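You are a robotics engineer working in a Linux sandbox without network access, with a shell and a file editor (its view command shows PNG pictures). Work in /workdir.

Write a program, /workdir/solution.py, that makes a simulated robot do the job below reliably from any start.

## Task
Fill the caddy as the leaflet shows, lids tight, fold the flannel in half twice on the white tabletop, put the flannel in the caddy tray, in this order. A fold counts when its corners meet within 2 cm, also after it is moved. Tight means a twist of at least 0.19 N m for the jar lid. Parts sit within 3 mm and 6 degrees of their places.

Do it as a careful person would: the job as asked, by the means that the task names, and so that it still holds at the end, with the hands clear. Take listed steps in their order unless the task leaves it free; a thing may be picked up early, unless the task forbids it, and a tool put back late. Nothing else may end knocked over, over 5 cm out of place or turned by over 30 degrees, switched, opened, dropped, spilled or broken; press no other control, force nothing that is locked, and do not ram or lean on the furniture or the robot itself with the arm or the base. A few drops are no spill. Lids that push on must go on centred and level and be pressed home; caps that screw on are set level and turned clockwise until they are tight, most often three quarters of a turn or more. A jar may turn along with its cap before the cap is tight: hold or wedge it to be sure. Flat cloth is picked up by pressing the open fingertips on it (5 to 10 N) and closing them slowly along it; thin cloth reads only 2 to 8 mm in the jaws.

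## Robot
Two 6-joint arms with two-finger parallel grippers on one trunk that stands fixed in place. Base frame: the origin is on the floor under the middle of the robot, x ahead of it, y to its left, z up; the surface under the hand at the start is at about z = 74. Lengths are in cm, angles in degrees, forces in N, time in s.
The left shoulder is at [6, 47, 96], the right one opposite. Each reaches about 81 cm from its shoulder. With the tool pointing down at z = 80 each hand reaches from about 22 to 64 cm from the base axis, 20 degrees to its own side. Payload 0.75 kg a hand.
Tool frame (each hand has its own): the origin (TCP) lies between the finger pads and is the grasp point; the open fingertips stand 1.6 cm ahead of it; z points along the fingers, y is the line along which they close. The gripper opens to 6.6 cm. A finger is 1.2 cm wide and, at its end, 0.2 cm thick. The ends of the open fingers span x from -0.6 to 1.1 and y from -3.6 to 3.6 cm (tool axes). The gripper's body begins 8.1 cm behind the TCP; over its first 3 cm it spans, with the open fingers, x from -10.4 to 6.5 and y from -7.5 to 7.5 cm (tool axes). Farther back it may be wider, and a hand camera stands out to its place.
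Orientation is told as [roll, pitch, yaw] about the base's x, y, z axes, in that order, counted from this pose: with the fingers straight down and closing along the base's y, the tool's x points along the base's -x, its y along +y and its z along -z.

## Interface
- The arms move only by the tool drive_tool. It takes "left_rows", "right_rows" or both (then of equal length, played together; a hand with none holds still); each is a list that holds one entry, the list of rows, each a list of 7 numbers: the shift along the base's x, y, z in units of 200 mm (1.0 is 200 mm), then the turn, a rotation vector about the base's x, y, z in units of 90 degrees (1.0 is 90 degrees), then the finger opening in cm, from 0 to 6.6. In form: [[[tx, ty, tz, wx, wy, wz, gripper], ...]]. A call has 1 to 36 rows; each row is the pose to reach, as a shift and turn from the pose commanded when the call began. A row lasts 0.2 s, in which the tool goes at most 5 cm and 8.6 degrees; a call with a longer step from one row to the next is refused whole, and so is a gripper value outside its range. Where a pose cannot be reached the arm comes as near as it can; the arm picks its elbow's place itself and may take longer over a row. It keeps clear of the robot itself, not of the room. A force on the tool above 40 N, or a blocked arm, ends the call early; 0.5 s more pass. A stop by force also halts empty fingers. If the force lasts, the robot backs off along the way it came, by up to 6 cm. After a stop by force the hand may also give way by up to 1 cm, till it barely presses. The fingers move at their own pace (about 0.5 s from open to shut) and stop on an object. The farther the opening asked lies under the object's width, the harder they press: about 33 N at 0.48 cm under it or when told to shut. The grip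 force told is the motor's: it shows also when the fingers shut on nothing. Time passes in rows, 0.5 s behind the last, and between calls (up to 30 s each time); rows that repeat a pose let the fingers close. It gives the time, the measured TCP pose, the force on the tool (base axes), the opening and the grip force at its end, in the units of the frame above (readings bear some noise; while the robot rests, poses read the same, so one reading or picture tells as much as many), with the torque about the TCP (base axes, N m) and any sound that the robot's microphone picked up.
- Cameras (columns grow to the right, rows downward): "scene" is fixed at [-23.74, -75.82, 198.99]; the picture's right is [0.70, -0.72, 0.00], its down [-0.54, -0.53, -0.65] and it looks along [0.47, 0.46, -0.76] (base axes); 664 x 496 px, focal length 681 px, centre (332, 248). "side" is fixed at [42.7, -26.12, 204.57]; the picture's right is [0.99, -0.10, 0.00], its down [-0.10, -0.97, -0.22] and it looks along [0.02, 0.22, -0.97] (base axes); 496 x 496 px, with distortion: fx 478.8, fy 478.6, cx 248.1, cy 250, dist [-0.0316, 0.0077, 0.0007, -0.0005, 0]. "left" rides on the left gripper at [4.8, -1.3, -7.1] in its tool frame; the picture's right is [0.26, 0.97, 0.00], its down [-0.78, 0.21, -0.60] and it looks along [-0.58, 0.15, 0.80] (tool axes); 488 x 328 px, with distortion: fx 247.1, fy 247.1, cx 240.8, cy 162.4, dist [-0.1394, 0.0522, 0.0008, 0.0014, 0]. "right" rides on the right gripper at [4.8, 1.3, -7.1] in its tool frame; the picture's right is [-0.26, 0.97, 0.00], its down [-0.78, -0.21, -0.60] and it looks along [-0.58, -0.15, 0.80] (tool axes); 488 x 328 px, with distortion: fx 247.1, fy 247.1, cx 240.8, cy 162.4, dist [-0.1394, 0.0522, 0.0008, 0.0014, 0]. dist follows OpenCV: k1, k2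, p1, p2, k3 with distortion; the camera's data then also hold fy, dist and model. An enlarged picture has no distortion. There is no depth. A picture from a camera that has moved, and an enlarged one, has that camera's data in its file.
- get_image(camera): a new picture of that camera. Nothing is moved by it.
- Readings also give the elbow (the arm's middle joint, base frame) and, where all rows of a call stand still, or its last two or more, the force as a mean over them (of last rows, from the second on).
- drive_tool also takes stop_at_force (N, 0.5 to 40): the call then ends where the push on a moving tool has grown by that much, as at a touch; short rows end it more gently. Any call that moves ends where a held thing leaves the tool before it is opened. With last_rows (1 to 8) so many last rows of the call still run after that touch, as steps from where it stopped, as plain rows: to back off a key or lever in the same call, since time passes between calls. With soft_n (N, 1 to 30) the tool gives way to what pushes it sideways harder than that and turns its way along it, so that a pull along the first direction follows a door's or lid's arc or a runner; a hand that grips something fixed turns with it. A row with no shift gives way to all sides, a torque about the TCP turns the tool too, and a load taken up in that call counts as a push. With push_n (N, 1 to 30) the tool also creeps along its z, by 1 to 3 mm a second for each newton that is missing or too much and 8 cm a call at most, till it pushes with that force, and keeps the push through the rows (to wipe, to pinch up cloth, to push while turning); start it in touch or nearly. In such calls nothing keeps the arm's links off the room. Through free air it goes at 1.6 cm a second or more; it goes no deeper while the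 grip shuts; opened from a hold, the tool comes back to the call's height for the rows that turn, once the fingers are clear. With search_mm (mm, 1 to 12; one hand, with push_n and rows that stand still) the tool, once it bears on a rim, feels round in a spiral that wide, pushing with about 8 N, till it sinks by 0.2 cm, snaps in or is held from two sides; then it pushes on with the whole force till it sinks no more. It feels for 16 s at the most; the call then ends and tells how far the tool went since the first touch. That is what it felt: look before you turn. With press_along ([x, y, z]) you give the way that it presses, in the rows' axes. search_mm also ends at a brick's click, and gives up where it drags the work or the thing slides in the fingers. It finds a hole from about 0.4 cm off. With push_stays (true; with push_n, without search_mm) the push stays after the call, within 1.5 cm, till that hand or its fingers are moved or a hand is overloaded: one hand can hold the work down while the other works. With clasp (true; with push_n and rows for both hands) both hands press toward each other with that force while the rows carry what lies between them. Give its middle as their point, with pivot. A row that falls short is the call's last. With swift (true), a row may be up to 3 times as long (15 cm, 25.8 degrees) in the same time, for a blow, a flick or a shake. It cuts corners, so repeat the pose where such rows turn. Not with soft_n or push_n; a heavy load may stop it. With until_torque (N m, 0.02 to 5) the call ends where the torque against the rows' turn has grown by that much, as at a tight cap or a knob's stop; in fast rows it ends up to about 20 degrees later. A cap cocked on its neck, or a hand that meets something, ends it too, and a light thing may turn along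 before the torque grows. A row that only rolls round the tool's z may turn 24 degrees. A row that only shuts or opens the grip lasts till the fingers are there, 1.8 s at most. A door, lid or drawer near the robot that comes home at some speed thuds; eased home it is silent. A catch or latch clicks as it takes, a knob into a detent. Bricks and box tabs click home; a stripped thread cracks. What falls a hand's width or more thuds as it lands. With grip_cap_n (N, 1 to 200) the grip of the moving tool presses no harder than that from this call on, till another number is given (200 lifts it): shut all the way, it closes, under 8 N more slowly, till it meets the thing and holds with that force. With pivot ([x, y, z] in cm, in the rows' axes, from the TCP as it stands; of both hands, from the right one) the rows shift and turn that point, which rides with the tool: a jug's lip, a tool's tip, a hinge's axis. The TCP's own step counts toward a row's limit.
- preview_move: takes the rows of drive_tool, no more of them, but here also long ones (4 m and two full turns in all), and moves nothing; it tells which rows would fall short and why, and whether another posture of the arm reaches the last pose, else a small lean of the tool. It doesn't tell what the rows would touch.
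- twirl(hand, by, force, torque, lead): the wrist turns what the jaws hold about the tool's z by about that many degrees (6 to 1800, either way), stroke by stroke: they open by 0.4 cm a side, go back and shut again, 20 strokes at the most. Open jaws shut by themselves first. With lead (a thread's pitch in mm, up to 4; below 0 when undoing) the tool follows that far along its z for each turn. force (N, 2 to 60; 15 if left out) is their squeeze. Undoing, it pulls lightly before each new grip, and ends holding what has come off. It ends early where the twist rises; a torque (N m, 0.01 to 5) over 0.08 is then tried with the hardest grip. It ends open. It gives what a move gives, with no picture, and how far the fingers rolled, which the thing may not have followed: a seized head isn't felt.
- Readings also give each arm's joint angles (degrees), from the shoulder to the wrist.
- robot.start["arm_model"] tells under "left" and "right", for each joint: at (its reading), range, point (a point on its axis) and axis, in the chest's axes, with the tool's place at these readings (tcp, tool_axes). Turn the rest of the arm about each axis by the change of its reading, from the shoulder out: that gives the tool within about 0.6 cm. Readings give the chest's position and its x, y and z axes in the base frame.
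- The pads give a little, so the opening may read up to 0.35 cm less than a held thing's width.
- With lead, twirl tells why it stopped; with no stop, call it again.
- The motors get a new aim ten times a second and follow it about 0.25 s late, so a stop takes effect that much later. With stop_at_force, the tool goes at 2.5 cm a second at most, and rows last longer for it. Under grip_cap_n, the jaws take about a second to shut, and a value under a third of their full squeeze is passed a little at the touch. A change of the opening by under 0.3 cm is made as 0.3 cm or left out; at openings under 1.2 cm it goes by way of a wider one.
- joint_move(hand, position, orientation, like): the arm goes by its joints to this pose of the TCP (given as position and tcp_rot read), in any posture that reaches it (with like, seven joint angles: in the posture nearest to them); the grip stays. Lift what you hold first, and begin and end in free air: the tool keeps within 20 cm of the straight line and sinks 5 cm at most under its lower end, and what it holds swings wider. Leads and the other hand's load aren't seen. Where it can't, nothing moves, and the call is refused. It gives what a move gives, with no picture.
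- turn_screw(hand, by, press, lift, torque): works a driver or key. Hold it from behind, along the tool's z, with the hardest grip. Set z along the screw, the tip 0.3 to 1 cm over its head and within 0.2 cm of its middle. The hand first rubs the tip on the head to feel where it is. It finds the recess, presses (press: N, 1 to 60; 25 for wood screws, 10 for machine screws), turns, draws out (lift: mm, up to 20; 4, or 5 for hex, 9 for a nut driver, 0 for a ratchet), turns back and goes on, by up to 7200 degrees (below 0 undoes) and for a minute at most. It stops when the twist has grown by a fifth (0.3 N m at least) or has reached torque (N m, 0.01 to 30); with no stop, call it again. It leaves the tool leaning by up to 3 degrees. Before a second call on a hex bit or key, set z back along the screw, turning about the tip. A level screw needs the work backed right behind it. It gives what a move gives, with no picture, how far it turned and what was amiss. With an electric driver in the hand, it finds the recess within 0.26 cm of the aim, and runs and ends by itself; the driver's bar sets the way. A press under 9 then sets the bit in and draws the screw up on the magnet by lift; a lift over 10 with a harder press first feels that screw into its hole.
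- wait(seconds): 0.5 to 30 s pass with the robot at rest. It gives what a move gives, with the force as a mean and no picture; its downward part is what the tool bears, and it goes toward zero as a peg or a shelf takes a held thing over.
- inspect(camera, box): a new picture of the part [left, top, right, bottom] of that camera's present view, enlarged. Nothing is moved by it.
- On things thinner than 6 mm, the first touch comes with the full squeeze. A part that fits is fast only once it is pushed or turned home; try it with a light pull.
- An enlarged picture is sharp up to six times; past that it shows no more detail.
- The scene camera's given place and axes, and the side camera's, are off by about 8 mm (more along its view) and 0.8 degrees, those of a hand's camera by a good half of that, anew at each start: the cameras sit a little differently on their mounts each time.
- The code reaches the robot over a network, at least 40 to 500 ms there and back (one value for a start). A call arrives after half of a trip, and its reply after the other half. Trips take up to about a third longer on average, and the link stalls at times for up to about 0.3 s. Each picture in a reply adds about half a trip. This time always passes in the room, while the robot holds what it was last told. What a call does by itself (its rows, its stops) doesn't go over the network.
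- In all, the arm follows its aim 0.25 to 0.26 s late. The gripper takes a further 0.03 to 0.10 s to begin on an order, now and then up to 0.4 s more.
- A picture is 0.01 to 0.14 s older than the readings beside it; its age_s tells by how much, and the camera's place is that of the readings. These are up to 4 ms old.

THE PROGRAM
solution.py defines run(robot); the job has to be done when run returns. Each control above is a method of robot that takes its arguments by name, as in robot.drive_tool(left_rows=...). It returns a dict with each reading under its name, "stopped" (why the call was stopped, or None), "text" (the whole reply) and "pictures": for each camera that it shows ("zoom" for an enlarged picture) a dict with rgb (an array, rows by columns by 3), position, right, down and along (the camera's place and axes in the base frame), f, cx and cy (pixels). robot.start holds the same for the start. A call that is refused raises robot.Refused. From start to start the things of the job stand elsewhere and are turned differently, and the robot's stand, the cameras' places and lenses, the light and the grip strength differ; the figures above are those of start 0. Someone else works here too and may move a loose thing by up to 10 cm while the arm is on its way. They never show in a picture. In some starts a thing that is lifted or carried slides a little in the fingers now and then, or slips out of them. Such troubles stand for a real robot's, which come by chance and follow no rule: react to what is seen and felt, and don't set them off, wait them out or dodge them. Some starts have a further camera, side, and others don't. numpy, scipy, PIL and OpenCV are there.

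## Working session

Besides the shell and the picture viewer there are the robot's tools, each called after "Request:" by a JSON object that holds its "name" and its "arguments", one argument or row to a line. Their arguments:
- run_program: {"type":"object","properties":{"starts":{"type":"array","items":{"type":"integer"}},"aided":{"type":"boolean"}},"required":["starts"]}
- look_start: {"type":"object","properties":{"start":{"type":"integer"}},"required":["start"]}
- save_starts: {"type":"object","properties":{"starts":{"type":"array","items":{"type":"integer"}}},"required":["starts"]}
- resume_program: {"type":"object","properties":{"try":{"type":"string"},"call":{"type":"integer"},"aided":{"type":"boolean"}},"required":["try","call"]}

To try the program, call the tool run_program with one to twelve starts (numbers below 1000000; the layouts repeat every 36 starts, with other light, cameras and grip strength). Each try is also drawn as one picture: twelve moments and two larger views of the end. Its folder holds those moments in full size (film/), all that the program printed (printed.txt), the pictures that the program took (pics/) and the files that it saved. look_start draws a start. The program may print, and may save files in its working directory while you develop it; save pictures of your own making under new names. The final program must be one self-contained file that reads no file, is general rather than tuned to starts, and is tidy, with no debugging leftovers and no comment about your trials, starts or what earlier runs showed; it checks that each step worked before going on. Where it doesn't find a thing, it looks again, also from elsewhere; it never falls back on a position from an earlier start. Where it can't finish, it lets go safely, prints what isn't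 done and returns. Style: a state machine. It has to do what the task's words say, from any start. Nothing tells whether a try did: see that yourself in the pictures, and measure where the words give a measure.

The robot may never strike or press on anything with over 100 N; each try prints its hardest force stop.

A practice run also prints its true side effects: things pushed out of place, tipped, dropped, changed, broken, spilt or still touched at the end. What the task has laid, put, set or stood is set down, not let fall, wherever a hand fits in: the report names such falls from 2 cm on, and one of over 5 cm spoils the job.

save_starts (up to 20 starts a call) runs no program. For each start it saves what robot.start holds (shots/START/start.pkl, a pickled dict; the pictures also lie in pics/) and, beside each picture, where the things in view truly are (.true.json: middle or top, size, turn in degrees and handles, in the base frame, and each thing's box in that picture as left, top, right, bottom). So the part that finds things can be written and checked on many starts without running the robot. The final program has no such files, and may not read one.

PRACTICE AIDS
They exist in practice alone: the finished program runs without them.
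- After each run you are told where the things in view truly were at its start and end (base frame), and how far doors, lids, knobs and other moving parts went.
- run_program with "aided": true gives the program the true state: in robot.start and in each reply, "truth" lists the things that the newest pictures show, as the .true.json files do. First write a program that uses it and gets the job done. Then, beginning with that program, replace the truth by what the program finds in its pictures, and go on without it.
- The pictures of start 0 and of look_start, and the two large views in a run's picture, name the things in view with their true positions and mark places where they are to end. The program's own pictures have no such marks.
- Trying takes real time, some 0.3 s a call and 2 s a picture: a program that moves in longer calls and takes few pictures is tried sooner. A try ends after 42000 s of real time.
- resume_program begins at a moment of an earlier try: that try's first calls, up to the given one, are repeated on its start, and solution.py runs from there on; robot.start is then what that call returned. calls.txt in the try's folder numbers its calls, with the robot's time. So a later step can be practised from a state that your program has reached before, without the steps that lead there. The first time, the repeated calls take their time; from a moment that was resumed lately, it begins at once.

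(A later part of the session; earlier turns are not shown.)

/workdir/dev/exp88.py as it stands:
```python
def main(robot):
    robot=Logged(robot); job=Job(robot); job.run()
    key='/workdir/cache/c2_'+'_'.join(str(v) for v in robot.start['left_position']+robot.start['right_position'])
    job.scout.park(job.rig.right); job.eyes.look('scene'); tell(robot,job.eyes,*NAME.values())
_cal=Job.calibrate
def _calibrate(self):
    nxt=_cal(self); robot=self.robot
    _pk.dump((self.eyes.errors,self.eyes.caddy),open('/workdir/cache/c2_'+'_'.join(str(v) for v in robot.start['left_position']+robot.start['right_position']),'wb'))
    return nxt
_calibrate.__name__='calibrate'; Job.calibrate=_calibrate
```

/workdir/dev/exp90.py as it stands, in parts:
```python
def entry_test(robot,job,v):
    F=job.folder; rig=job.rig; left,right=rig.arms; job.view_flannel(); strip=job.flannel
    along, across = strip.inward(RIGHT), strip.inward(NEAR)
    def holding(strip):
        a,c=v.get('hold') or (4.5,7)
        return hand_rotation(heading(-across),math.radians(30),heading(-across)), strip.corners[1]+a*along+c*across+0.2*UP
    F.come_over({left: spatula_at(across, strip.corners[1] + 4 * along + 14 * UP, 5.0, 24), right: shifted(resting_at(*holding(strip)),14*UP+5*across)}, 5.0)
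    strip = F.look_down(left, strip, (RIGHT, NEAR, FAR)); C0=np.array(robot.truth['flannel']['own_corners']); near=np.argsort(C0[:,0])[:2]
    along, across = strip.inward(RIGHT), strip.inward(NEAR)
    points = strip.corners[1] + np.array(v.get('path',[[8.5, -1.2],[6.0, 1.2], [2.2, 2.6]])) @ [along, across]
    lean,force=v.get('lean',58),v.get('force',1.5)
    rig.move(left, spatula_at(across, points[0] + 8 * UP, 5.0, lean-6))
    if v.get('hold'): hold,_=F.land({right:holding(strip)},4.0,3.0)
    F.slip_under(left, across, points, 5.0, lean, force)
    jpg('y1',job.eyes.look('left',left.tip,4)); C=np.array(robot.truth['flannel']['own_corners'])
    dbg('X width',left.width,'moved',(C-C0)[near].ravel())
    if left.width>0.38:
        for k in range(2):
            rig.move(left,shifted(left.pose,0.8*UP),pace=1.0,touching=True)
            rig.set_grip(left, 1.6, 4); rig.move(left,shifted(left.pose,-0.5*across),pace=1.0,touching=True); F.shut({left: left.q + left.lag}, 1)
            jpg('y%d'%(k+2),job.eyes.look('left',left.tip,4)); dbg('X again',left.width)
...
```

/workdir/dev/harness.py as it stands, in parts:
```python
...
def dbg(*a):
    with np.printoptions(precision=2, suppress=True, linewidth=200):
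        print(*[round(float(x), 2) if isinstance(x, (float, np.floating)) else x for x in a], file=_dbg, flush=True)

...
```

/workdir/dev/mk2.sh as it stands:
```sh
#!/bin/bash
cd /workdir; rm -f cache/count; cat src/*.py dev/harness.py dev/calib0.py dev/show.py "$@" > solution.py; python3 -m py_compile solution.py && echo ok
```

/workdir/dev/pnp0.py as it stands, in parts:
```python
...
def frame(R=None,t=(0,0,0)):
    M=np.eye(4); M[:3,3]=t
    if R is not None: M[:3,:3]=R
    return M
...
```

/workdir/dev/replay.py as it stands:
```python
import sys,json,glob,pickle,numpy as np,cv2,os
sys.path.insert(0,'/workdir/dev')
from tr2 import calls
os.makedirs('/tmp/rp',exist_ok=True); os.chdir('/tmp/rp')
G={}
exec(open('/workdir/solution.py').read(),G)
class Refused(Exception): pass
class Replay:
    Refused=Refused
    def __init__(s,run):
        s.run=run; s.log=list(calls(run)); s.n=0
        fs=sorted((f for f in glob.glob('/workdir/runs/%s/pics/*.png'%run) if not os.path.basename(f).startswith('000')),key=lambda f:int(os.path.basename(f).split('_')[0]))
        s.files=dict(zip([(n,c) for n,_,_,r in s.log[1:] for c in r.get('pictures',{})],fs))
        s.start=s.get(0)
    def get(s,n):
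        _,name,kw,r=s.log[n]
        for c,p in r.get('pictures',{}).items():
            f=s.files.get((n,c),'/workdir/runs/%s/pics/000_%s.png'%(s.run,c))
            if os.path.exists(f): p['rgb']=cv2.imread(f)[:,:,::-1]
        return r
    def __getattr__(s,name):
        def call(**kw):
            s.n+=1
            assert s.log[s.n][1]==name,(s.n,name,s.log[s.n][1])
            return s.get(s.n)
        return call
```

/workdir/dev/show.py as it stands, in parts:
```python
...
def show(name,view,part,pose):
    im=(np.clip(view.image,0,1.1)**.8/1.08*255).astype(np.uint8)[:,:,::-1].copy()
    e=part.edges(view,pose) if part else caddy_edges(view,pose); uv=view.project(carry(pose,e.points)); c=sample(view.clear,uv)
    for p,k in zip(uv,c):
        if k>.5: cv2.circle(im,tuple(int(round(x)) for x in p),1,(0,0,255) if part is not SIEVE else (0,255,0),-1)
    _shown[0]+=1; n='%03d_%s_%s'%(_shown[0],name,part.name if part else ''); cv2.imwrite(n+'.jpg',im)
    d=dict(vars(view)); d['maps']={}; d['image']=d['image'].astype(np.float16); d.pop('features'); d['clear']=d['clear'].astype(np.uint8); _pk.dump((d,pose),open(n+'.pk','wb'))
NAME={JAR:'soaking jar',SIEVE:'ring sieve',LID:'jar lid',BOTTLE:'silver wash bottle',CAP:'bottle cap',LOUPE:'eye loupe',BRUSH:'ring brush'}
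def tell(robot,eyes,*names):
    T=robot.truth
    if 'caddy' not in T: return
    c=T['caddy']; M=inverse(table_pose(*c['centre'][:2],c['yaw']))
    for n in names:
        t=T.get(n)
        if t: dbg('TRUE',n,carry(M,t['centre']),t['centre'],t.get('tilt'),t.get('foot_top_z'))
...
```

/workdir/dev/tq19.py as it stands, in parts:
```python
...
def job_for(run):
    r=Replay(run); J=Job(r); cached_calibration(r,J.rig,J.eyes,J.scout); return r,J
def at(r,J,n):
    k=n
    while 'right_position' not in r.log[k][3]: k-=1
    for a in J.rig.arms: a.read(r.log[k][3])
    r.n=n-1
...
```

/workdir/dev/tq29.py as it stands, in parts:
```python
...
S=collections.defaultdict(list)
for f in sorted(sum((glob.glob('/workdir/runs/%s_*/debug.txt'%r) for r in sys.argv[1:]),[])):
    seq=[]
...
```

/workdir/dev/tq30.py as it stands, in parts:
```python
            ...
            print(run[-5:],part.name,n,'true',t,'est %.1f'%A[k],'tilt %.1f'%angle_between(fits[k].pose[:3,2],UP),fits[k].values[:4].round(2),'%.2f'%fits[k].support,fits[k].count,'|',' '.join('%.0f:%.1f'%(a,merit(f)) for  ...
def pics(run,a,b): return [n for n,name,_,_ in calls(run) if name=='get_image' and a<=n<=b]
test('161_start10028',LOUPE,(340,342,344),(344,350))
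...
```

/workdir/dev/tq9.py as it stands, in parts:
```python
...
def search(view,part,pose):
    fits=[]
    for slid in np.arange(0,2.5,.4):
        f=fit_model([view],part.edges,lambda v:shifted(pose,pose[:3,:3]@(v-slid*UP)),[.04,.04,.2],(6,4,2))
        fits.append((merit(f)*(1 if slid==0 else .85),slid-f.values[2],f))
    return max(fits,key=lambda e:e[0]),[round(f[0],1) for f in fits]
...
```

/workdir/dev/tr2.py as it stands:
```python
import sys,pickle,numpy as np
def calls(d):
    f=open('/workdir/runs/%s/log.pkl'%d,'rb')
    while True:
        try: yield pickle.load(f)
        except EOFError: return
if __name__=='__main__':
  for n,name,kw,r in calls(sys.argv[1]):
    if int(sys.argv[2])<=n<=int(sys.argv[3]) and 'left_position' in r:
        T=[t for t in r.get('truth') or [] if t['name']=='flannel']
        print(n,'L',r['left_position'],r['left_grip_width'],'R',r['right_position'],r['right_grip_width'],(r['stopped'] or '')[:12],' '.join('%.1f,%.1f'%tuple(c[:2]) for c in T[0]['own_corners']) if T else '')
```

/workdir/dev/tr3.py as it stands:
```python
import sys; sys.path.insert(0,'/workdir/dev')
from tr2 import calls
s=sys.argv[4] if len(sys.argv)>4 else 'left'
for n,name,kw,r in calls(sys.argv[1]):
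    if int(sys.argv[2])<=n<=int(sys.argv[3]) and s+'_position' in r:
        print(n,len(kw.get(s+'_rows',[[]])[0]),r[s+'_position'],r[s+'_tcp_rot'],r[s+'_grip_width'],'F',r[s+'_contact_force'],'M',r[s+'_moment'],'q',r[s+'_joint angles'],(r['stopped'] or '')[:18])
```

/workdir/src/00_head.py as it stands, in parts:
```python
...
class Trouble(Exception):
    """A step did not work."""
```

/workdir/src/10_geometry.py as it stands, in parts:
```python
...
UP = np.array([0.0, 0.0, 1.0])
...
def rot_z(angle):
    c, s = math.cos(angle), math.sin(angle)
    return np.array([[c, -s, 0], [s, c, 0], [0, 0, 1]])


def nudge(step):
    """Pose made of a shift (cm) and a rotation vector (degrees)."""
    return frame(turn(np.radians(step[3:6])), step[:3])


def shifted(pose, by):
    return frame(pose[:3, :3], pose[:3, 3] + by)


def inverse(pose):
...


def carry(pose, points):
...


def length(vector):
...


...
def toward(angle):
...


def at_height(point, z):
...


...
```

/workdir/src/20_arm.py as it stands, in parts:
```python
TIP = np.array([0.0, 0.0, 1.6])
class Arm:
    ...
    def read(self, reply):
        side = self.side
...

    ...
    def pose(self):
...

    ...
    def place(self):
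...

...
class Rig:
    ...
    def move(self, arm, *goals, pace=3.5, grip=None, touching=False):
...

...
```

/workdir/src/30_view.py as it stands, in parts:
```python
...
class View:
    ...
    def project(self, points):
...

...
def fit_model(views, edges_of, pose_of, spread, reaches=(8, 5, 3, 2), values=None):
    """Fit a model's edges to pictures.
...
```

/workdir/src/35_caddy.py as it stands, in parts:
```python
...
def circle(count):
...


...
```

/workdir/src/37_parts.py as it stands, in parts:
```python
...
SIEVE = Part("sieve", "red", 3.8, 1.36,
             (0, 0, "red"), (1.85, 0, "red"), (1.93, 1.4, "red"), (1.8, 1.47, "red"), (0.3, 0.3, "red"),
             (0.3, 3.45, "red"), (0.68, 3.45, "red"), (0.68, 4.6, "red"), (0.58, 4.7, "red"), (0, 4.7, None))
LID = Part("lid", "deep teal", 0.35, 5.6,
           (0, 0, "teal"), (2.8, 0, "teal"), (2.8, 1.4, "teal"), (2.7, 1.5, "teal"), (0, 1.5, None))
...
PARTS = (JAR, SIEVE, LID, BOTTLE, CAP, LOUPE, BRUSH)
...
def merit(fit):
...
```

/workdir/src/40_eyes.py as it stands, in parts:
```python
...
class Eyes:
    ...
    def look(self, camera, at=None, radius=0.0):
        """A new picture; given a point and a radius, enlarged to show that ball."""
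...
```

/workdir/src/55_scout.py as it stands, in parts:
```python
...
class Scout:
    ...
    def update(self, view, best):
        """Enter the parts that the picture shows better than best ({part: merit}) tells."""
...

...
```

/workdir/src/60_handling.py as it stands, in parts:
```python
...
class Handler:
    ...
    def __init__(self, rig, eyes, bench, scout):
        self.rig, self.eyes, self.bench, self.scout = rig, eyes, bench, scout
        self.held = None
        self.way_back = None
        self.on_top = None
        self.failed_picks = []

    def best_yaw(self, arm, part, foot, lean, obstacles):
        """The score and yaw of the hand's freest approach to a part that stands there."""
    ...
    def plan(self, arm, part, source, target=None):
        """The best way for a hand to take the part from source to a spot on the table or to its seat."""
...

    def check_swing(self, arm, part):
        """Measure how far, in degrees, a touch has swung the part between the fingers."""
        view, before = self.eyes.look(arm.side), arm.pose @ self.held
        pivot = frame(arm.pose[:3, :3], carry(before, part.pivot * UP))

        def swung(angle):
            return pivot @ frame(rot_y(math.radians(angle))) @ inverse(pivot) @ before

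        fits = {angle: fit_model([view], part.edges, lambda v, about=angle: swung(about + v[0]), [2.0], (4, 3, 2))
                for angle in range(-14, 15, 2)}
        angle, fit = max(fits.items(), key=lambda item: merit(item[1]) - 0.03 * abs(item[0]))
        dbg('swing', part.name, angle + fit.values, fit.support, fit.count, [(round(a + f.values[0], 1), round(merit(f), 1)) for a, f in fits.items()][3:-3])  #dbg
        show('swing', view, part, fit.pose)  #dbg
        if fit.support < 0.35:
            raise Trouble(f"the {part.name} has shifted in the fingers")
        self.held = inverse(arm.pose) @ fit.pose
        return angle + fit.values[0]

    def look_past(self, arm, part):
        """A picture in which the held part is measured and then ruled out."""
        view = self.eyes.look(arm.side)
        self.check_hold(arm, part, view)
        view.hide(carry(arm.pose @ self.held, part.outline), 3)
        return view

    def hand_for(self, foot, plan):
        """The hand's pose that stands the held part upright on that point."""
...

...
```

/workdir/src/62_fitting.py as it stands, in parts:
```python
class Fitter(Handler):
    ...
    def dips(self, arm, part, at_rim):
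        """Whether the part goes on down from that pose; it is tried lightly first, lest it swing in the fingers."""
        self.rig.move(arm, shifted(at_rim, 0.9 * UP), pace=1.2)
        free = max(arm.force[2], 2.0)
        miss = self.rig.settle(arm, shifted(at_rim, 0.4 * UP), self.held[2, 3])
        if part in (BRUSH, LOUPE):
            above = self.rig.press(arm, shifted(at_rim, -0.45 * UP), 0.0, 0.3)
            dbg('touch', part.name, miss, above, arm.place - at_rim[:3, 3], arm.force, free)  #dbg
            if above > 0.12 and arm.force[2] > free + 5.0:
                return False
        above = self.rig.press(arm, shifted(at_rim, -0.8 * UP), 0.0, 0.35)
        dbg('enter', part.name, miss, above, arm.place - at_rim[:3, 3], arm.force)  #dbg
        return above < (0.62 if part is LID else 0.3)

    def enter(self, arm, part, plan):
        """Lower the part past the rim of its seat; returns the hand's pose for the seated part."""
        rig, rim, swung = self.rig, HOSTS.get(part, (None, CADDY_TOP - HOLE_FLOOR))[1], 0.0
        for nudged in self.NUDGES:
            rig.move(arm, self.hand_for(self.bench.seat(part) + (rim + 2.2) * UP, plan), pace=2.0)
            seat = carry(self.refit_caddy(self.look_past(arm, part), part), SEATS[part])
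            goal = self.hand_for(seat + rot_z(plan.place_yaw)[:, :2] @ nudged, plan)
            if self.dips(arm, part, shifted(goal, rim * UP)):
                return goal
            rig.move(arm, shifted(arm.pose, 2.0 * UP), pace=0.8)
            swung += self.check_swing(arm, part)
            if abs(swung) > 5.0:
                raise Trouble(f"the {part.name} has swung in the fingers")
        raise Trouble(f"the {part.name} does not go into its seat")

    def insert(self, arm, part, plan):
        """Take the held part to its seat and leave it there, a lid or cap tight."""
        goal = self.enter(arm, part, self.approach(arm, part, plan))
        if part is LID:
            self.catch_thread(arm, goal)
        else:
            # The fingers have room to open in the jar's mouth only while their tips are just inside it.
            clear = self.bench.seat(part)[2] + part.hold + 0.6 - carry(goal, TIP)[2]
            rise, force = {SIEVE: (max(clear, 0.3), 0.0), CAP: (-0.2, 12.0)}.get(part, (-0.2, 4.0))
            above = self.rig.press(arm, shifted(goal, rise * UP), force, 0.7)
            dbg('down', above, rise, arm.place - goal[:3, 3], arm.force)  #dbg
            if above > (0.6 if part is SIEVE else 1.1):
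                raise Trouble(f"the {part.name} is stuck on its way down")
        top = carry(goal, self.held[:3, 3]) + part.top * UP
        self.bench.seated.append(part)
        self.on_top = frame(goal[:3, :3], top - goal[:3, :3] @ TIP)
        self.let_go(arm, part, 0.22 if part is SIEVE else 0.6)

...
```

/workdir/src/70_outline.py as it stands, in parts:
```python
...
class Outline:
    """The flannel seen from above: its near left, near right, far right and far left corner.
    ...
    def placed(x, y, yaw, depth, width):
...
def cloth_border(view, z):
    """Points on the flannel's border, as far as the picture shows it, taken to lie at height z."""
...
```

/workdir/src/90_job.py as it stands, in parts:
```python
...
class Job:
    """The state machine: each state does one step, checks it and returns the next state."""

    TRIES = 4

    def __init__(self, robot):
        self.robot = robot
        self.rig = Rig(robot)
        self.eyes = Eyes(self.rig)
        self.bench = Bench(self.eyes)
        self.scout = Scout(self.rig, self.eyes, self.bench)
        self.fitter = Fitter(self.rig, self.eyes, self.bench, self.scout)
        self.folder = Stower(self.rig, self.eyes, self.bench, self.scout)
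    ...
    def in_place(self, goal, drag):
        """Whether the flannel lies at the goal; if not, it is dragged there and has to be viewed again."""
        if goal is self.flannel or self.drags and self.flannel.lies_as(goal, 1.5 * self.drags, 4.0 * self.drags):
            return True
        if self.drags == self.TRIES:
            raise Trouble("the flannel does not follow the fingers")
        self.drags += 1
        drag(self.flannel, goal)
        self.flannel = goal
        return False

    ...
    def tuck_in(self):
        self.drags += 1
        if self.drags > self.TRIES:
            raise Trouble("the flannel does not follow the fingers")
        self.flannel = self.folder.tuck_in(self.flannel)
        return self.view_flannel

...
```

```bash
cd /workdir && python3 - <<'E'
p='src/60_handling.py'; s=open(p).read()
a=s.index('    def check_swing'); b=s.index('    def look_past')
s=s[:a]+'''    def back_off(self, arm, part):
        """Lift the part off what it has met, and measure how far, in degrees, that has swung it between the fingers."""
        self.rig.move(arm, shifted(arm.pose, 1.5 * UP), shifted(arm.pose, 6.0 * UP), pace=1.2)
        view, before = self.eyes.look(arm.side), arm.pose @ self.held
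        pivot = frame(arm.pose[:3, :3], carry(before, part.pivot * UP))

        def refit(angle):
            return fit_model([view], part.edges,
                             lambda v: pivot @ nudge([*v[:4], angle + v[4], 0.0]) @ inverse(pivot) @ before,
                             [0.06, 0.04, 0.1, 0.5, 2.0], (4, 3, 2))

        angle, fit = max(((angle, refit(angle)) for angle in range(-24, 25, 3)),
                         key=lambda item: merit(item[1]) - 0.03 * abs(item[0]))
        dbg('swing', part.name, angle + fit.values[4], fit.values[:4], fit.support, fit.count)  #dbg
        tell(self.rig.robot, self.eyes, NAME[part])  #dbg
        show('swing', view, part, fit.pose)  #dbg
        if fit.support < 0.35:
            raise Trouble(f"the {part.name} has shifted in the fingers")
        self.held = inverse(arm.pose) @ fit.pose
        return angle + fit.values[4]

'''+s[b:]
s=s.replace('''        self.failed_picks = []
''','''        self.failed_picks = []
        self.aims = {part: np.array([0.04, -0.02]) for part in PARTS}
''')
open(p,'w').write(s)
p='src/62_fitting.py'; s=open(p).read()
s=s.replace('''        return above < (0.62 if part is LID else 0.3)
''','''        return above < (0.62 if part is LID else 0.3) and length(arm.place[:2] - at_rim[:2, 3]) < 0.35
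''')
s=s.replace('''            goal = self.hand_for(seat + rot_z(plan.place_yaw)[:, :2] @ nudged, plan)
            if self.dips(arm, part, shifted(goal, rim * UP)):
                return goal
            rig.move(arm, shifted(arm.pose, 2.0 * UP), pace=0.8)
            swung += self.check_swing(arm, part)
            if abs(swung) > 5.0:
''','''            goal = self.hand_for(seat + rot_z(plan.place_yaw)[:, :2] @ (self.aims[part] + nudged), plan)
            if self.dips(arm, part, shifted(goal, rim * UP)):
                return goal
            # A part that lands on one side of the rim leans toward the other, and takes the hand with it.
            drawn, angle = (arm.place - goal[:3, 3]) @ toward(plan.place_yaw), self.back_off(arm, part)
            drawn += math.radians(angle) * part.pivot
            self.aims[part][0] += 0.13 * np.sign(drawn) * (abs(drawn) > 0.25)
            swung += angle
            if abs(swung) > 4.0:
''')
s=s.replace('''            if above > (0.6 if part is SIEVE else 1.1):
                raise''','''            if above > (0.6 if part is SIEVE else 1.1) or length(arm.place[:2] - goal[:2, 3]) > 0.6:
                self.back_off(arm, part)
                raise''')
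open(p,'w').write(s)
p='src/90_job.py'; s=open(p).read()
s=s.replace('''    TRIES = 4
''','''    TRIES = 6
    DRAGS = 4
''').replace('self.drags == self.TRIES','self.drags == self.DRAGS').replace('self.drags > self.TRIES','self.drags > self.DRAGS')
open(p,'w').write(s)
E
grep -h "^enter lid" runs/1[456]*/debug.txt | python3 -c "
import sys,re,numpy as np
v=np.array([re.findall(r'-?\d+\.?\d*',l) for l in sys.stdin],float); v=v[np.argsort(-np.hypot(v[:,2],v[:,3]))]; print(v[:14,[1,2,3,7]].tolist())"
for s in 10025 10032; do sed -n '/^F2/,$p' runs/161_start$s/debug.txt | grep -v TRUE | cut -c1-400 | head -14; grep -B4 "^F2" runs/161_start$s/debug.txt; done; ls runs/161_start10032/*.jpg | grep -v "/0[0-6]" | sed 's/.*\///' | tr '\n' ' '; grep -n stopped runs/161_start10031/calls.txt | head -3
```

```text
[[0.78, 0.4, 0.08, 32.9], [0.51, 0.31, 0.2, 13.9], [0.67, 0.33, 0.07, 12.9], [0.84, 0.33, 0.07, 35.7], [0.54, 0.22, 0.25, 17.8], [0.57, 0.21, 0.2, 18.7], [0.72, 0.27, 0.03, 12.2], [0.45, 0.25, 0.0, 19.9], [0.44, 0.2, 0.14, 27.8], [0.51, 0.19, 0.14, 12.2], [0.39, 0.18, 0.14, 13.9], [0.28, 0.22, 0.03, 9.1], [0.75, 0.19, 0.11, 34.6], [0.85, 0.21, 0.04, 38.3]]
F2SLID left [ 3.1 -4.  -7.4] [-0.06 -0.1  -0.01]
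SCOOP left 0.11 0.26
 | grip 0.26 Q 0.0 0.4 | ramp 0.26 Q 0.1 2.1SLID right [ 2.2  9.1 -7.3] [-0.19 -0.06  0.02]
 | slid moved [[0.0, 0.0], [0.0, -0.1], [0.0, 0.0], [0.0, 0.0]]SCOOP right 0.36 0.22
 | clamp 0.22 Q-tip -1.9 -0.1 2.1 d 0.1 -0.6 0.2 | back E 50.2 -4.5DOWN right [0.   0.   0.31 1.  ] [0.59 0.   0.47 2.49]
 | seen err -0.6 -0.5 yaw 2 | laid Q-tip 1.0 -0.4 2.8 Emoved 0.9 0.7 missL -0.2 -0.3 0.1 missR 0.0 0.8 0.6 | L Q-E -3.8 1.2 4.1 Em 0.9 0.7 Rm -0.0 -0.0 0.0 | R Q-E 0.4 2.2 0.5 Em 0.9 0.6 Rm 5.2 -0.1 1.5 | end SPREAD 2.55 Q-E 0.4 2.2 0.5 Emoved 0.9 0.6
SEEN 565 2 [42.8  2.6 10. ] [15.7 14.2 15.2 15.1] [1.  0.6 0.5 0.9] true spread 2.55 x [ 0.3  0.5 -0.3 -0.4] y [ 0.9  1.1 -1.3 -0.8]
caddy_view 0.94 109 [ 44.83 -31.47 -77.18] [0.04 0.07 0.36]
DOWN right [0.62 0.   0.88 0.62] [0.38 0.29 0.24 0.38]
SLID right [ -6.7 -12.7   7.5] [-0.03 -0.05  0.06]
 | slid moved [[0.0, 0.0], [0.0, 0.0], [0.0, 0.0], [0.0, 0.0]]SCOOP right 0.42 0.37
 | scoop 0.33 pushed 0.3 0.6 -0.2 -0.4 | hang 10.3 true 9.1 9.9 9.9 9.9unmoved 0.91 42 [ 0.04  0.02 -0.11]
TRAY [-1.  0.] (-1, 0, 0)
UNCURL -30.0
DRAG [36.26  1.32  0.69] [ 46.5   0.  -90. ] [(25, 0, 1.0), (0, 0, 1.0)]
SEEN 519 1 [ 46.6  -0.1 -91.7] [29.7 14.8 30.  14.5] [1.  1.  0.8 0.5] true gaps [0.7 0.9]
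DOWN left [0.88 0.44 0.81 0.  ] [0.12 0.33 0.12 0.1 ]

F2SLID left [ 3.1 -4.  -7.4] [-0.06 -0.1  -0.01]
F2SLID left [ 5.6 -3.8 -8.8] [-0.19  0.06 -0.06]
SCOOP left 0.0 0.22
 | grip 0.22 Q -0.1 -0.3 | ramp 0.22 Q -0.6 0.9SLID right [ 2.7 14.4 -7.4] [-0.03 -0.19 -0.11]
 | slid moved [[0.0, 0.0], [0.0, 0.0], [0.0, 0.0], [0.0, 0.0]]SCOOP right 0.45 0.22
 | clamp 0.22 Q-tip -1.7 -4.1 0.9 d 0.0 0.0 0.6 | back E 47.2 7.7DOWN right [0.  0.  0.  0.5] [1.68 0.98 0.   1.95]

TROUBLE 538 fold_twice the flannel is not where it was [(array([33.96, 15.52, 83.79]), 0.22), (array([34.06,  3.87, 83.44]), 0.22)]
SEEN 553 2 [ 36.9  11.  -85.1] [14.9 19.1 20.6 20.2] [1.  0.9 0.2 0.5] true spread 13.44 x [ 3.6 -3.2 -3.4  3.1] y [-6.4  5.2  5.1 -3.9]
SEEN 557 2 [ 37.   11.1 -85.2] [14.7 19.2 20.4 20. ] [1.  0.8 0.3 0.8] true spread 13.44 x [ 3.6 -3.3 -3.5  3.1] y [-6.4  5.2  5.1 -3.9]

TROUBLE 557 view_flannel the flannel's corners do not meet [(array([ 36.3 ,  10.84, 102.95]), 3.01), (array([ 28.13, -49.89, 103.05]), 2.97)]
SEEN 564 2 [ 37.   11.1 -85.1] [14.7 18.9 20.3 20.3] [1.  0.9 0.3 0.8] true spread 13.44 x [ 3.6 -3.2 -3.5  3.1] y [-6.4  5.2  5.1 -3.9]

TROUBLE 564 view_flannel the flannel's corners do not meet [(array([ 36.21,  11.09, 103.  ]), 3.01), (array([ 28.12, -49.9 , 103.09]), 2.97)]
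DRAG [36.32 13.73  0.35] [ 46.5   9.  -90. ] [(50, 0, 1.0), (50, 0, 1.0)]
SEEN 505 1 [ 46.5   9.1 -90.4] [29.9 14.7 29.7 14.9] [1.  1.  0.8 0.6] true gaps [0.2 0.6]
DOWN left [0.88 0.5  0.81 0.5 ] [0.14 0.18 0.06 0.04]

F2SLID left [ 5.6 -3.8 -8.8] [-0.19  0.06 -0.06]
070_hold_brush.jpg 071_caddy_.jpg 072_done_brush.jpg 073_caddy_.jpg 074_trouble_.jpg 075_trouble_.jpg 076_trouble_.jpg 077_trouble_.jpg 078_trouble_.jpg 079_trouble_.jpg 080_trouble_.jpg 081_trouble_.jpg 082_trouble_.jpg 083_trouble_.jpg 084_trouble_.jpg 085_trouble_.jpg back.jpg clamp.jpg grip.jpg lslid1.jpg ramp.jpg under.jpg 
```

```bash
cd /workdir && sed -i 's/at_rim\[:2, 3\]) < 0.35/at_rim[:2, 3]) < 0.4/' src/62_fitting.py; cat dev/pc.py; python3 - <<'E'
import sys,re; sys.path.insert(0,'/workdir/dev')
from tr2 import calls
for s in (10025,10032,10026):
    t=open('/workdir/runs/161_start%d/debug.txt'%s).read(); n0=int(re.findall(r'SEEN (\d+) 1',t)[-1])
    print(s,[(n,kw.get('camera')) for n,name,kw,r in calls('161_start%d'%s) if name!='drive_tool' and n0<n<n0+42])
for n,name,kw,r in calls('161_start10031'):
    if r.get('stopped'): print(n,r['stopped'],r['left_position'],r['right_position'],r['left_contact_force'],r['right_contact_force'],r['right_grip_width'],list(kw))
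E
grep -h -o "tray SPREAD.*" runs/161_*/debug.txt; grep -h -E "SEEN [0-9]+ 2" runs/161_*/debug.txt | grep -o "spread.*" | head -20
```

```text
"""pc.py height cols RUN:call ... -> view/m.png (picture taken at or next after that call)"""
import sys,glob,os,cv2,numpy as np; sys.path.insert(0,'/workdir/dev')
from tr2 import calls
H,cols=int(sys.argv[1]),int(sys.argv[2]); ims=[]; C={}
for a in sys.argv[3:]:
    run,n=a.split(':'); 
    if run not in C:
        log=list(calls(run)); fs=sorted((f for f in glob.glob('/workdir/runs/%s/pics/*.png'%run) if not os.path.basename(f).startswith('000')),key=lambda f:int(os.path.basename(f).split('_')[0]))
        C[run]=list(zip([n for n,_,_,r in log[1:] for c in r.get('pictures',{})],fs))
    for k in n.split(','):
        k,f=next((m,f) for m,f in C[run] if m>=int(k)); im=cv2.imread(f); im=cv2.resize(im,(int(H*1.49),H),interpolation=cv2.INTER_CUBIC)
        cv2.putText(im,'%s:%d'%(run.split('start')[1],k),(4,16),0,.55,(0,255,255),1); ims.append(im)
while len(ims)%cols: ims.append(0*ims[0])
cv2.imwrite('/workdir/view/m.png',np.vstack([np.hstack(ims[k:k+cols]) for k in range(0,len(ims),cols)]))
10025 [(521, 'left'), (534, 'right'), (537, 'left'), (540, 'left'), (545, 'right'), (547, 'right'), (550, 'side'), (552, 'right'), (555, 'side'), (557, 'right'), (559, 'right')]
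10032 [(507, 'left'), (520, 'right'), (523, 'left'), (526, 'left'), (531, 'right'), (533, 'right'), (536, 'side'), (538, 'right'), (539, 'left'), (540, 'right'), (541, 'scene')]
10026 [(498, 'left'), (510, 'right'), (513, 'left'), (516, 'left'), (521, 'right'), (523, 'right'), (526, 'side'), (528, 'right'), (531, 'side'), (533, 'right'), (535, 'right'), (537, 'side')]
518 stopped in row 13 (right hand): the force on the tool passed its limit at 40 N (the readings are from after the stop); the commanded pose is now the measured one [47.12, 15.09, 77.44] [52.63, 1.46, 80.37] [-0.7, 0.8, -0.7] [-11.5, -9.7, 2.1] 6.02 ['right_rows']
tray SPREAD 1.42 along 7.8 7.8 7.8 7.3 side 6.2 5.8 7.2 7.0 z 1.6
tray SPREAD 1.73 along 6.2 6.7 6.3 5.5 side 6.1 5.7 6.0 6.9 z 1.5
tray SPREAD 1.10 along 6.1 6.7 6.6 6.3 side 7.8 6.9 7.8 7.8 z 1.6
tray SPREAD 1.35 along 5.6 6.6 6.6 6.5 side 7.3 6.7 7.8 7.5 z 1.7
tray SPREAD 2.40 along 6.5 6.9 5.8 5.5 side 6.8 6.4 8.5 8.2 z 1.6
tray SPREAD 1.00 along 7.1 7.3 7.4 7.0 side 6.3 6.1 6.9 6.9 z 1.7
tray SPREAD 1.90 along 7.2 7.5 7.4 6.9 side 6.6 6.2 7.8 8.0 z 1.7
tray SPREAD 1.82 along 7.0 7.2 7.2 6.3 side 7.1 6.8 8.0 8.4 z 1.7
tray SPREAD 0.95 along 7.1 7.3 7.5 7.0 side 6.4 6.0 6.8 6.9 z 1.6
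tray SPREAD 1.46 along 7.1 7.2 7.5 7.3 side 6.8 6.1 7.5 7.3 z 1.7
spread 1.49 x [-0.1 -0.1  0.1  0. ] y [ 0.2  0.8 -0.7 -0.3]
spread 1.42 x [ 0.1  0.1  0.1 -0.3] y [ 0.3  0.7 -0.7 -0.4]
spread 1.14 x [-0.1  0.4 -0.1 -0.2] y [-0.3  0.7 -0.4 -0. ]
spread 1.19 x [-0.2  0.4 -0.1 -0.2] y [-0.3  0.6 -0.3 -0. ]
spread 1.73 x [ 0.   0.4  0.1 -0.6] y [ 0.1  0.6  0.2 -0.8]
spread 1.52 x [ 0.   0.4  0.1 -0.5] y [-0.   0.5  0.2 -0.7]
spread 1.62 x [-0.4  0.   0.1  0.2] y [ 0.1  0.4 -0.4 -0. ]
spread 1.10 x [-0.3  0.2  0.2 -0.1] y [-0.2  0.7 -0.2 -0.2]
spread 1.09 x [-0.5  0.   0.3  0.1] y [-0.   0.4 -0.3 -0. ]
spread 1.35 x [-0.7  0.2  0.3  0.2] y [-0.1  0.7 -0.4 -0.1]
spread 2.55 x [ 0.3  0.5 -0.3 -0.4] y [ 0.9  1.1 -1.3 -0.8]
spread 2.40 x [ 0.2  0.6 -0.2 -0.6] y [ 0.7  1.2 -1.1 -0.8]
spread 0.94 x [-0.2  0.1  0.1 -0. ] y [ 0.   0.5 -0.3 -0.2]
spread 1.00 x [-0.1  0.1  0.2 -0.2] y [ 0.3  0.4 -0.4 -0.3]
spread 1.55 x [-0.1 -0.   0.1  0. ] y [ 0.4  0.8 -0.8 -0.4]
spread 1.90 x [-0.1  0.2  0.2 -0.3] y [ 0.5  1.  -0.7 -0.8]
spread 1.22 x [-0.1  0.1  0.1 -0.1] y [ 0.3  0.7 -0.6 -0.4]
spread 1.82 x [ 0.1  0.2 -0.6  0.3] y [ 0.5  0.7 -0.8 -0.4]
spread 1.19 x [-0.4 -0.1  0.4  0.1] y [ 0.2  0.5 -0.5 -0.2]
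spread 0.95 x [-0.1  0.   0.3 -0.2] y [ 0.1  0.5 -0.3 -0.4]
```

```bash
cd /workdir && python3 dev/pc.py 250 4 161_start10025:540,545,547,552 161_start10032:526,531,533,538 161_start10026:516,521,523,528; python3 dev/tr3.py 161_start10031 514 521 right | cut -c1-150
```

```text
514 16 [47.67, 0.64, 76.94] [-1.4, -32.2, 95.7] 0.24 F [-11.1, -7.3, 8.4] M [0.05, -0.2, -0.13] q [41.2, 59.3, 0.0, 55.0, 33.3, 49.6, -72.4] 
516 0 [47.71, 0.63, 76.95] [-1.3, -32.2, 95.6] 0.24 F [-9.6, -7.4, 8.5] M [0.05, -0.17, -0.07] q [41.2, 59.3, 0.0, 54.9, 33.3, 49.7, -72.4] 
518 15 [52.63, 1.46, 80.37] [-3.6, -34.1, 96.8] 6.02 F [-11.5, -9.7, 2.1] M [0.14, 0.02, -0.07] q [38.6, 68.3, 0.0, 30.6, 30.1, 61.8, -67.1] stopped i
520 7 [52.04, -0.39, 88.24] [-4.6, -35.1, 97.2] 6.02 F [16.8, 12.9, -2.7] M [0.14, -0.17, -0.17] q [37.4, 55.0, 0.0, 42.3, 30.7, 62.7, -67.8] 
```

View /workdir/view/m.png

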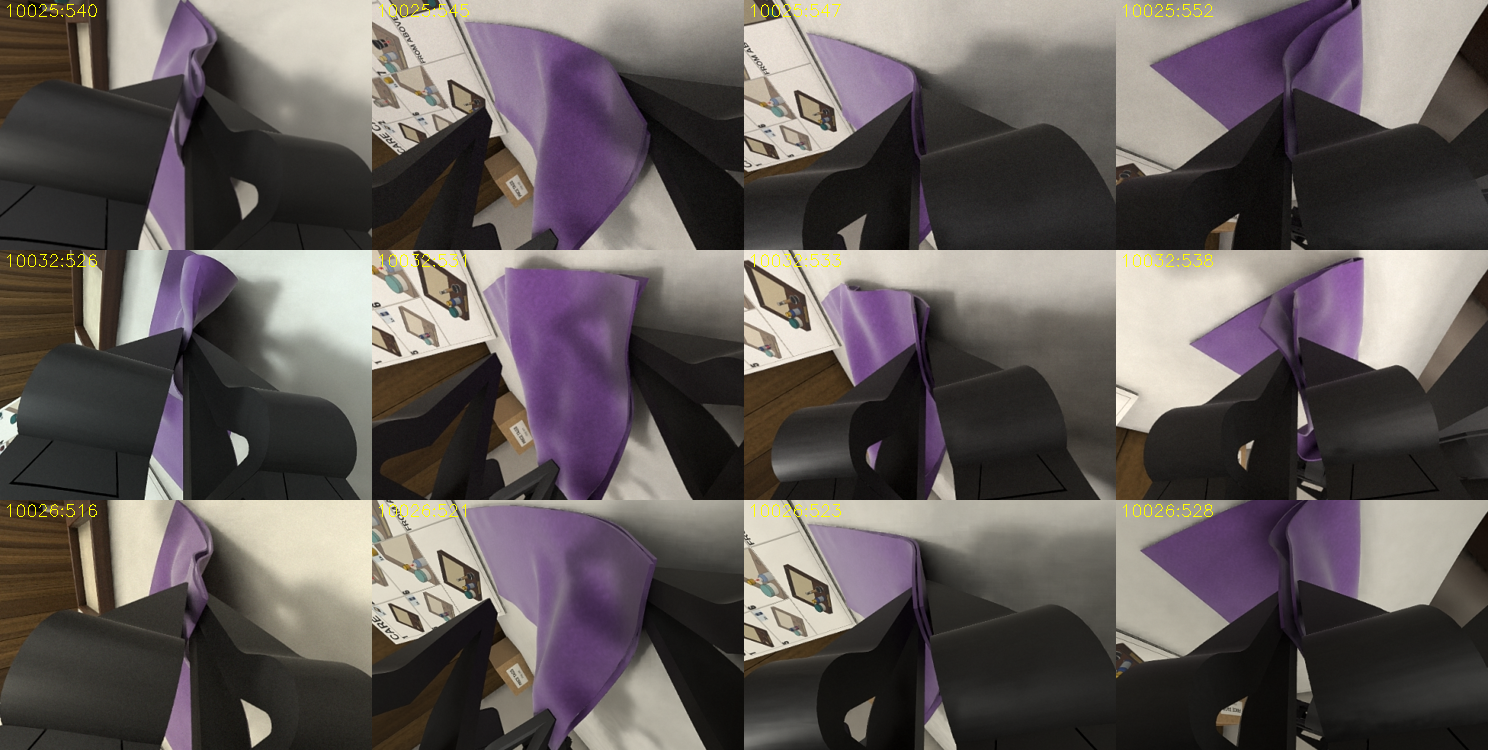

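```bash
cd /workdir && dev/mk2.sh dev/exp88.py; cat > dev/tq31.py <<'E'
import sys,re; sys.path.insert(0,'/workdir/dev')
from tq19 import *
np.set_printoptions(precision=1,suppress=True,linewidth=200)
ims=[]
for d in sorted(sum((glob.glob('/workdir/runs/%s_*'%r) for r in sys.argv[1:]),[])):
    run=os.path.basename(d); t=open(d+'/debug.txt').read()
    if 'clamp' not in t: continue
    n0=int(re.findall(r'SEEN (\d+) 1',t[:t.index('clamp')])[-1]); r,J=job_for(run); R=J.rig.right
    P=[n for n,name,kw,_ in r.log if name=='get_image' and kw['camera']=='right' and n0<n<n0+48][:3]
    def Q(n):
        C=np.array([x for x in r.log[n][3]['truth'] if x['name']=='flannel'][0]['own_corners']); return C[np.argsort(C[:,0])[:2]].mean(0)
    at(r,J,n0); q0=Q(n0); m=re.findall(r'SEEN %d 1 \[([^\]]*)\]'%n0,t)[0]; st=Outline.placed(*map(float,m.split()),14.85,29.7); off=(q0-st.corners[2])*[1,1,0]
    at(r,J,P[0]); v=J.eyes.look('right'); tip=min((carry(R.pose,TIP+[0,s*R.width/2,0]) for s in (-1,1)),key=lambda p:p[2])
    pts=cloth_border(v,74.4); pts=pts[length(pts-tip)<9]; c=pts[np.argmax(pts@[-1,-1,0])] if len(pts) else tip
    at(r,J,P[1]); qc=carry(inverse(R.pose),Q(P[1])-off)-TIP
    e=re.search(r'end SPREAD \S+ Q-E (\S+ \S+)',t); se=re.search(r'seen err (\S+ \S+)',t); rp=re.search(r'ramp \S+ Q (\S+ [-0-9.]+)',t)
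    print(run[:3],run[-5:],'off',off[:2],'ramp',rp[1],'slid true',Q(P[0])-off-at_height(tip,74),'seen',(c-tip)[:2],'clamp',qc,'err',se and se[1],'Q-E',e and e[1])
E
python3 dev/tq31.py 147 156 161
```

```text
ok
147 t7203 off [0.3 0.1] ramp 0.0 2.0 slid true [-2.3 -1.6  2.3] seen [ 0.1 -1.4] clamp [ 1.1 -0.1 -3.4] err -0.5 0.2 Q-E 0.0 1.2
147 t7204 off [ 0.3 -0.4] ramp -0.2 1.5 slid true [-2.7 -2.2  2.4] seen [-0.8 -1.1] clamp [ 1.9  0.3 -3.5] err -0.4 0.5 Q-E -0.5 0.2
147 t7211 off [-0.1 -0.4] ramp -0.2 1.4 slid true [-2.6 -2.6  2.1] seen [-1.5 -1.2] clamp [ 1.9  0.7 -3.4] err 0.4 0.5 Q-E -0.8 0.2
147 t7212 off [-0.  -0.1] ramp -0.1 1.6 slid true [-2.5 -2.2  2.1] seen [-1.8 -1.3] clamp [ 1.7  0.1 -3.6] err -0.1 -0.0 Q-E -1.0 0.1
147 t7213 off [0.1 0.2] ramp -0.2 1.2 slid true [-2.7 -2.6  2.3] seen [-1.2 -1.3] clamp [ 2.2  0.4 -3.7] err -0.1 -0.1 Q-E -0.1 0.5
147 t7217 off [0.7 0.4] ramp -0.4 1.2 slid true [-2.6 -2.8  2.5] seen [-1.5 -1.2] clamp [ 2.5  0.1 -3.7] err -1.0 -0.1 Q-E 0.9 1.1
147 t7224 off [ 0.1 -0.1] ramp -0.1 1.5 slid true [-2.9 -2.3  2.4] seen [-1.3 -1. ] clamp [ 1.9  0.3 -3.7] err -0.0 0.8 Q-E 0.2 0.8
147 t7232 off [-0.7  0.7] ramp 0.1 1.6 slid true [-2.1 -2.5  2.2] seen [-1.  -1.4] clamp [ 2.  -0.2 -3.5] err 0.1 -0.2 Q-E 0.2 0.7
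147 t7234 off [-0.4  0.2] ramp -0.1 1.5 slid true [-2.5 -1.8  2.4] seen [-0.9 -1.2] clamp [ 1.6 -0.  -3.6] err 0.3 -0.3 Q-E 0.1 0.6
147 t7235 off [-0.2 -0.2] ramp -0.2 1.5 slid true [-2.5 -2.4  2.2] seen [-0.1 -2. ] clamp [ 1.9  0.2 -3.4] err 0.2 0.4 Q-E -0.7 0.3
156 10008 off [-0.1  0.5] ramp -0.2 1.6 slid true [-2.7 -2.6  2.2] seen [-2.  -1.4] clamp [ 2.1  0.3 -3.7] err 0.2 -0.2 Q-E -0.7 0.5
156 10011 off [0.1 0.2] ramp -0.1 1.8 slid true [-2.3 -2.5  2.4] seen [-0.7 -1.2] clamp [ 1.9 -0.1 -3.4] err -0.4 0.3 Q-E -0.2 1.3
156 10015 off [-0.5 -0.2] ramp -0.0 1.7 slid true [-2.4 -1.9  2.2] seen [-1.1 -1.3] clamp [ 1.7  0.1 -3.6] err 0.3 0.1 Q-E -0.5 0.2
161 10021 off [0.2 0.2] ramp -0.1 1.5 slid true [-2.7 -2.4  2.4] seen [-0.8 -1.1] clamp [ 2.   0.3 -3.5] err -0.1 -0.0 Q-E -0.4 0.9
161 10022 off [0.6 0.2] ramp -0.1 1.1 slid true [-2.5 -3.1  2.2] seen [-2.  -2.3] clamp [ 2.5  0.1 -3.7] err -0.8 0.2 Q-E 0.2 0.4
161 10023 off [0.  0.3] ramp -0.1 1.8 slid true [-2.5 -2.7  2.2] seen [-1.8 -1.4] clamp [ 2.2  0.2 -3.5] err -0.1 0.1 Q-E -0.5 0.4
161 10024 off [-0.6  0. ] ramp -0.1 1.9 slid true [-2.6 -2.1  2.4] seen [-1.1 -1.3] clamp [ 1.6 -0.1 -3.7] err 0.3 0.2 Q-E -0.5 0.3
161 10025 off [0.7 0.7] ramp 0.1 2.1 slid true [-2.6 -1.2  2.3] seen [ 0.1 -1. ] clamp [ 0.7  0.1 -3.4] err -0.6 -0.5 Q-E 0.4 2.2
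161 10026 off [0.1 0. ] ramp 0.0 1.4 slid true [-2.4 -2.4  2. ] seen [-1.7 -1.7] clamp [ 1.6  0.2 -3.7] err -0.1 -0.1 Q-E -0.2 0.5
161 10027 off [ 0.  -0.5] ramp -0.1 1.7 slid true [-2.8 -2.   2.3] seen [-0.9 -1.1] clamp [ 1.6  0.4 -3.6] err 0.3 0.7 Q-E -0.3 1.2
161 10029 off [0.5 0.1] ramp -0.0 1.9 slid true [-2.7 -1.6  2. ] seen [-0.2 -1.7] clamp [ 1.   0.5 -3.8] err 0.0 -0.5 Q-E -0.2 0.9
161 10030 off [ 0.2 -0.1] ramp 0.0 2.0 slid true [-2.8 -1.4  2.3] seen [-0.9 -1.6] clamp [ 1.  -0.1 -4. ] err -0.4 -0.2 Q-E -0.6 0.6
161 10031 off [ 0.6 -0. ] ramp -0.2 1.8 slid true [-2.6 -1.9  2.2] seen [-1.2 -1.2] clamp [ 1.3  0.2 -3.4] err -0.5 -0.0 Q-E -0.4 1.1
161 10032 off [ 0.3 -0.7] ramp -0.6 0.9 slid true [-1.9 -3.6  1.2] seen [-1.5 -3.1] clamp [ 3.2  0.8 -2.4] err None Q-E None
```

```bash
cd /workdir && python3 - <<'E'
p='dev/tq31.py'; s=open(p).read()
a=s.index("    pts=cloth_border"); b=s.index("    at(r,J,P[1])")
s=s[:a]+'''    D.append(dict(run=run,v=v,tip=tip,Q=Q(P[0])-off,pose=R.pose))
    im=(np.clip(v.image,0,1)**.8*255*(.6+.4*v.clear[...,None])).astype(np.uint8)[:,:,::-1].copy(); cv2.circle(im,tuple(v.project(Q(P[0])-off).astype(int)),4,(0,0,255),-1); im=im[:260,220:440].copy(); cv2.putText(im,run[-5:],(150,20),0,.6,(0,0,255),2); ims.append(im)
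'''+s[b:s.index("    print(run[:3]")]+'''    D[-1].update(qc=qc,err=se and se[1],QE=e and e[1])
while len(ims)%8: ims.append(ims[0]*0)
cv2.imwrite('/workdir/view/m.png',np.vstack([np.hstack(ims[k:k+8]) for k in range(0,len(ims),8)]))
for d in D: d['v']=vars(d['v'])
pickle.dump(D,open('/tmp/corner.pk','wb'))
'''
open(p,'w').write(s.replace('ims=[]','ims=[]; D=[]'))
E
python3 dev/tq31.py 147 156 161
```

```text
(no output)
```

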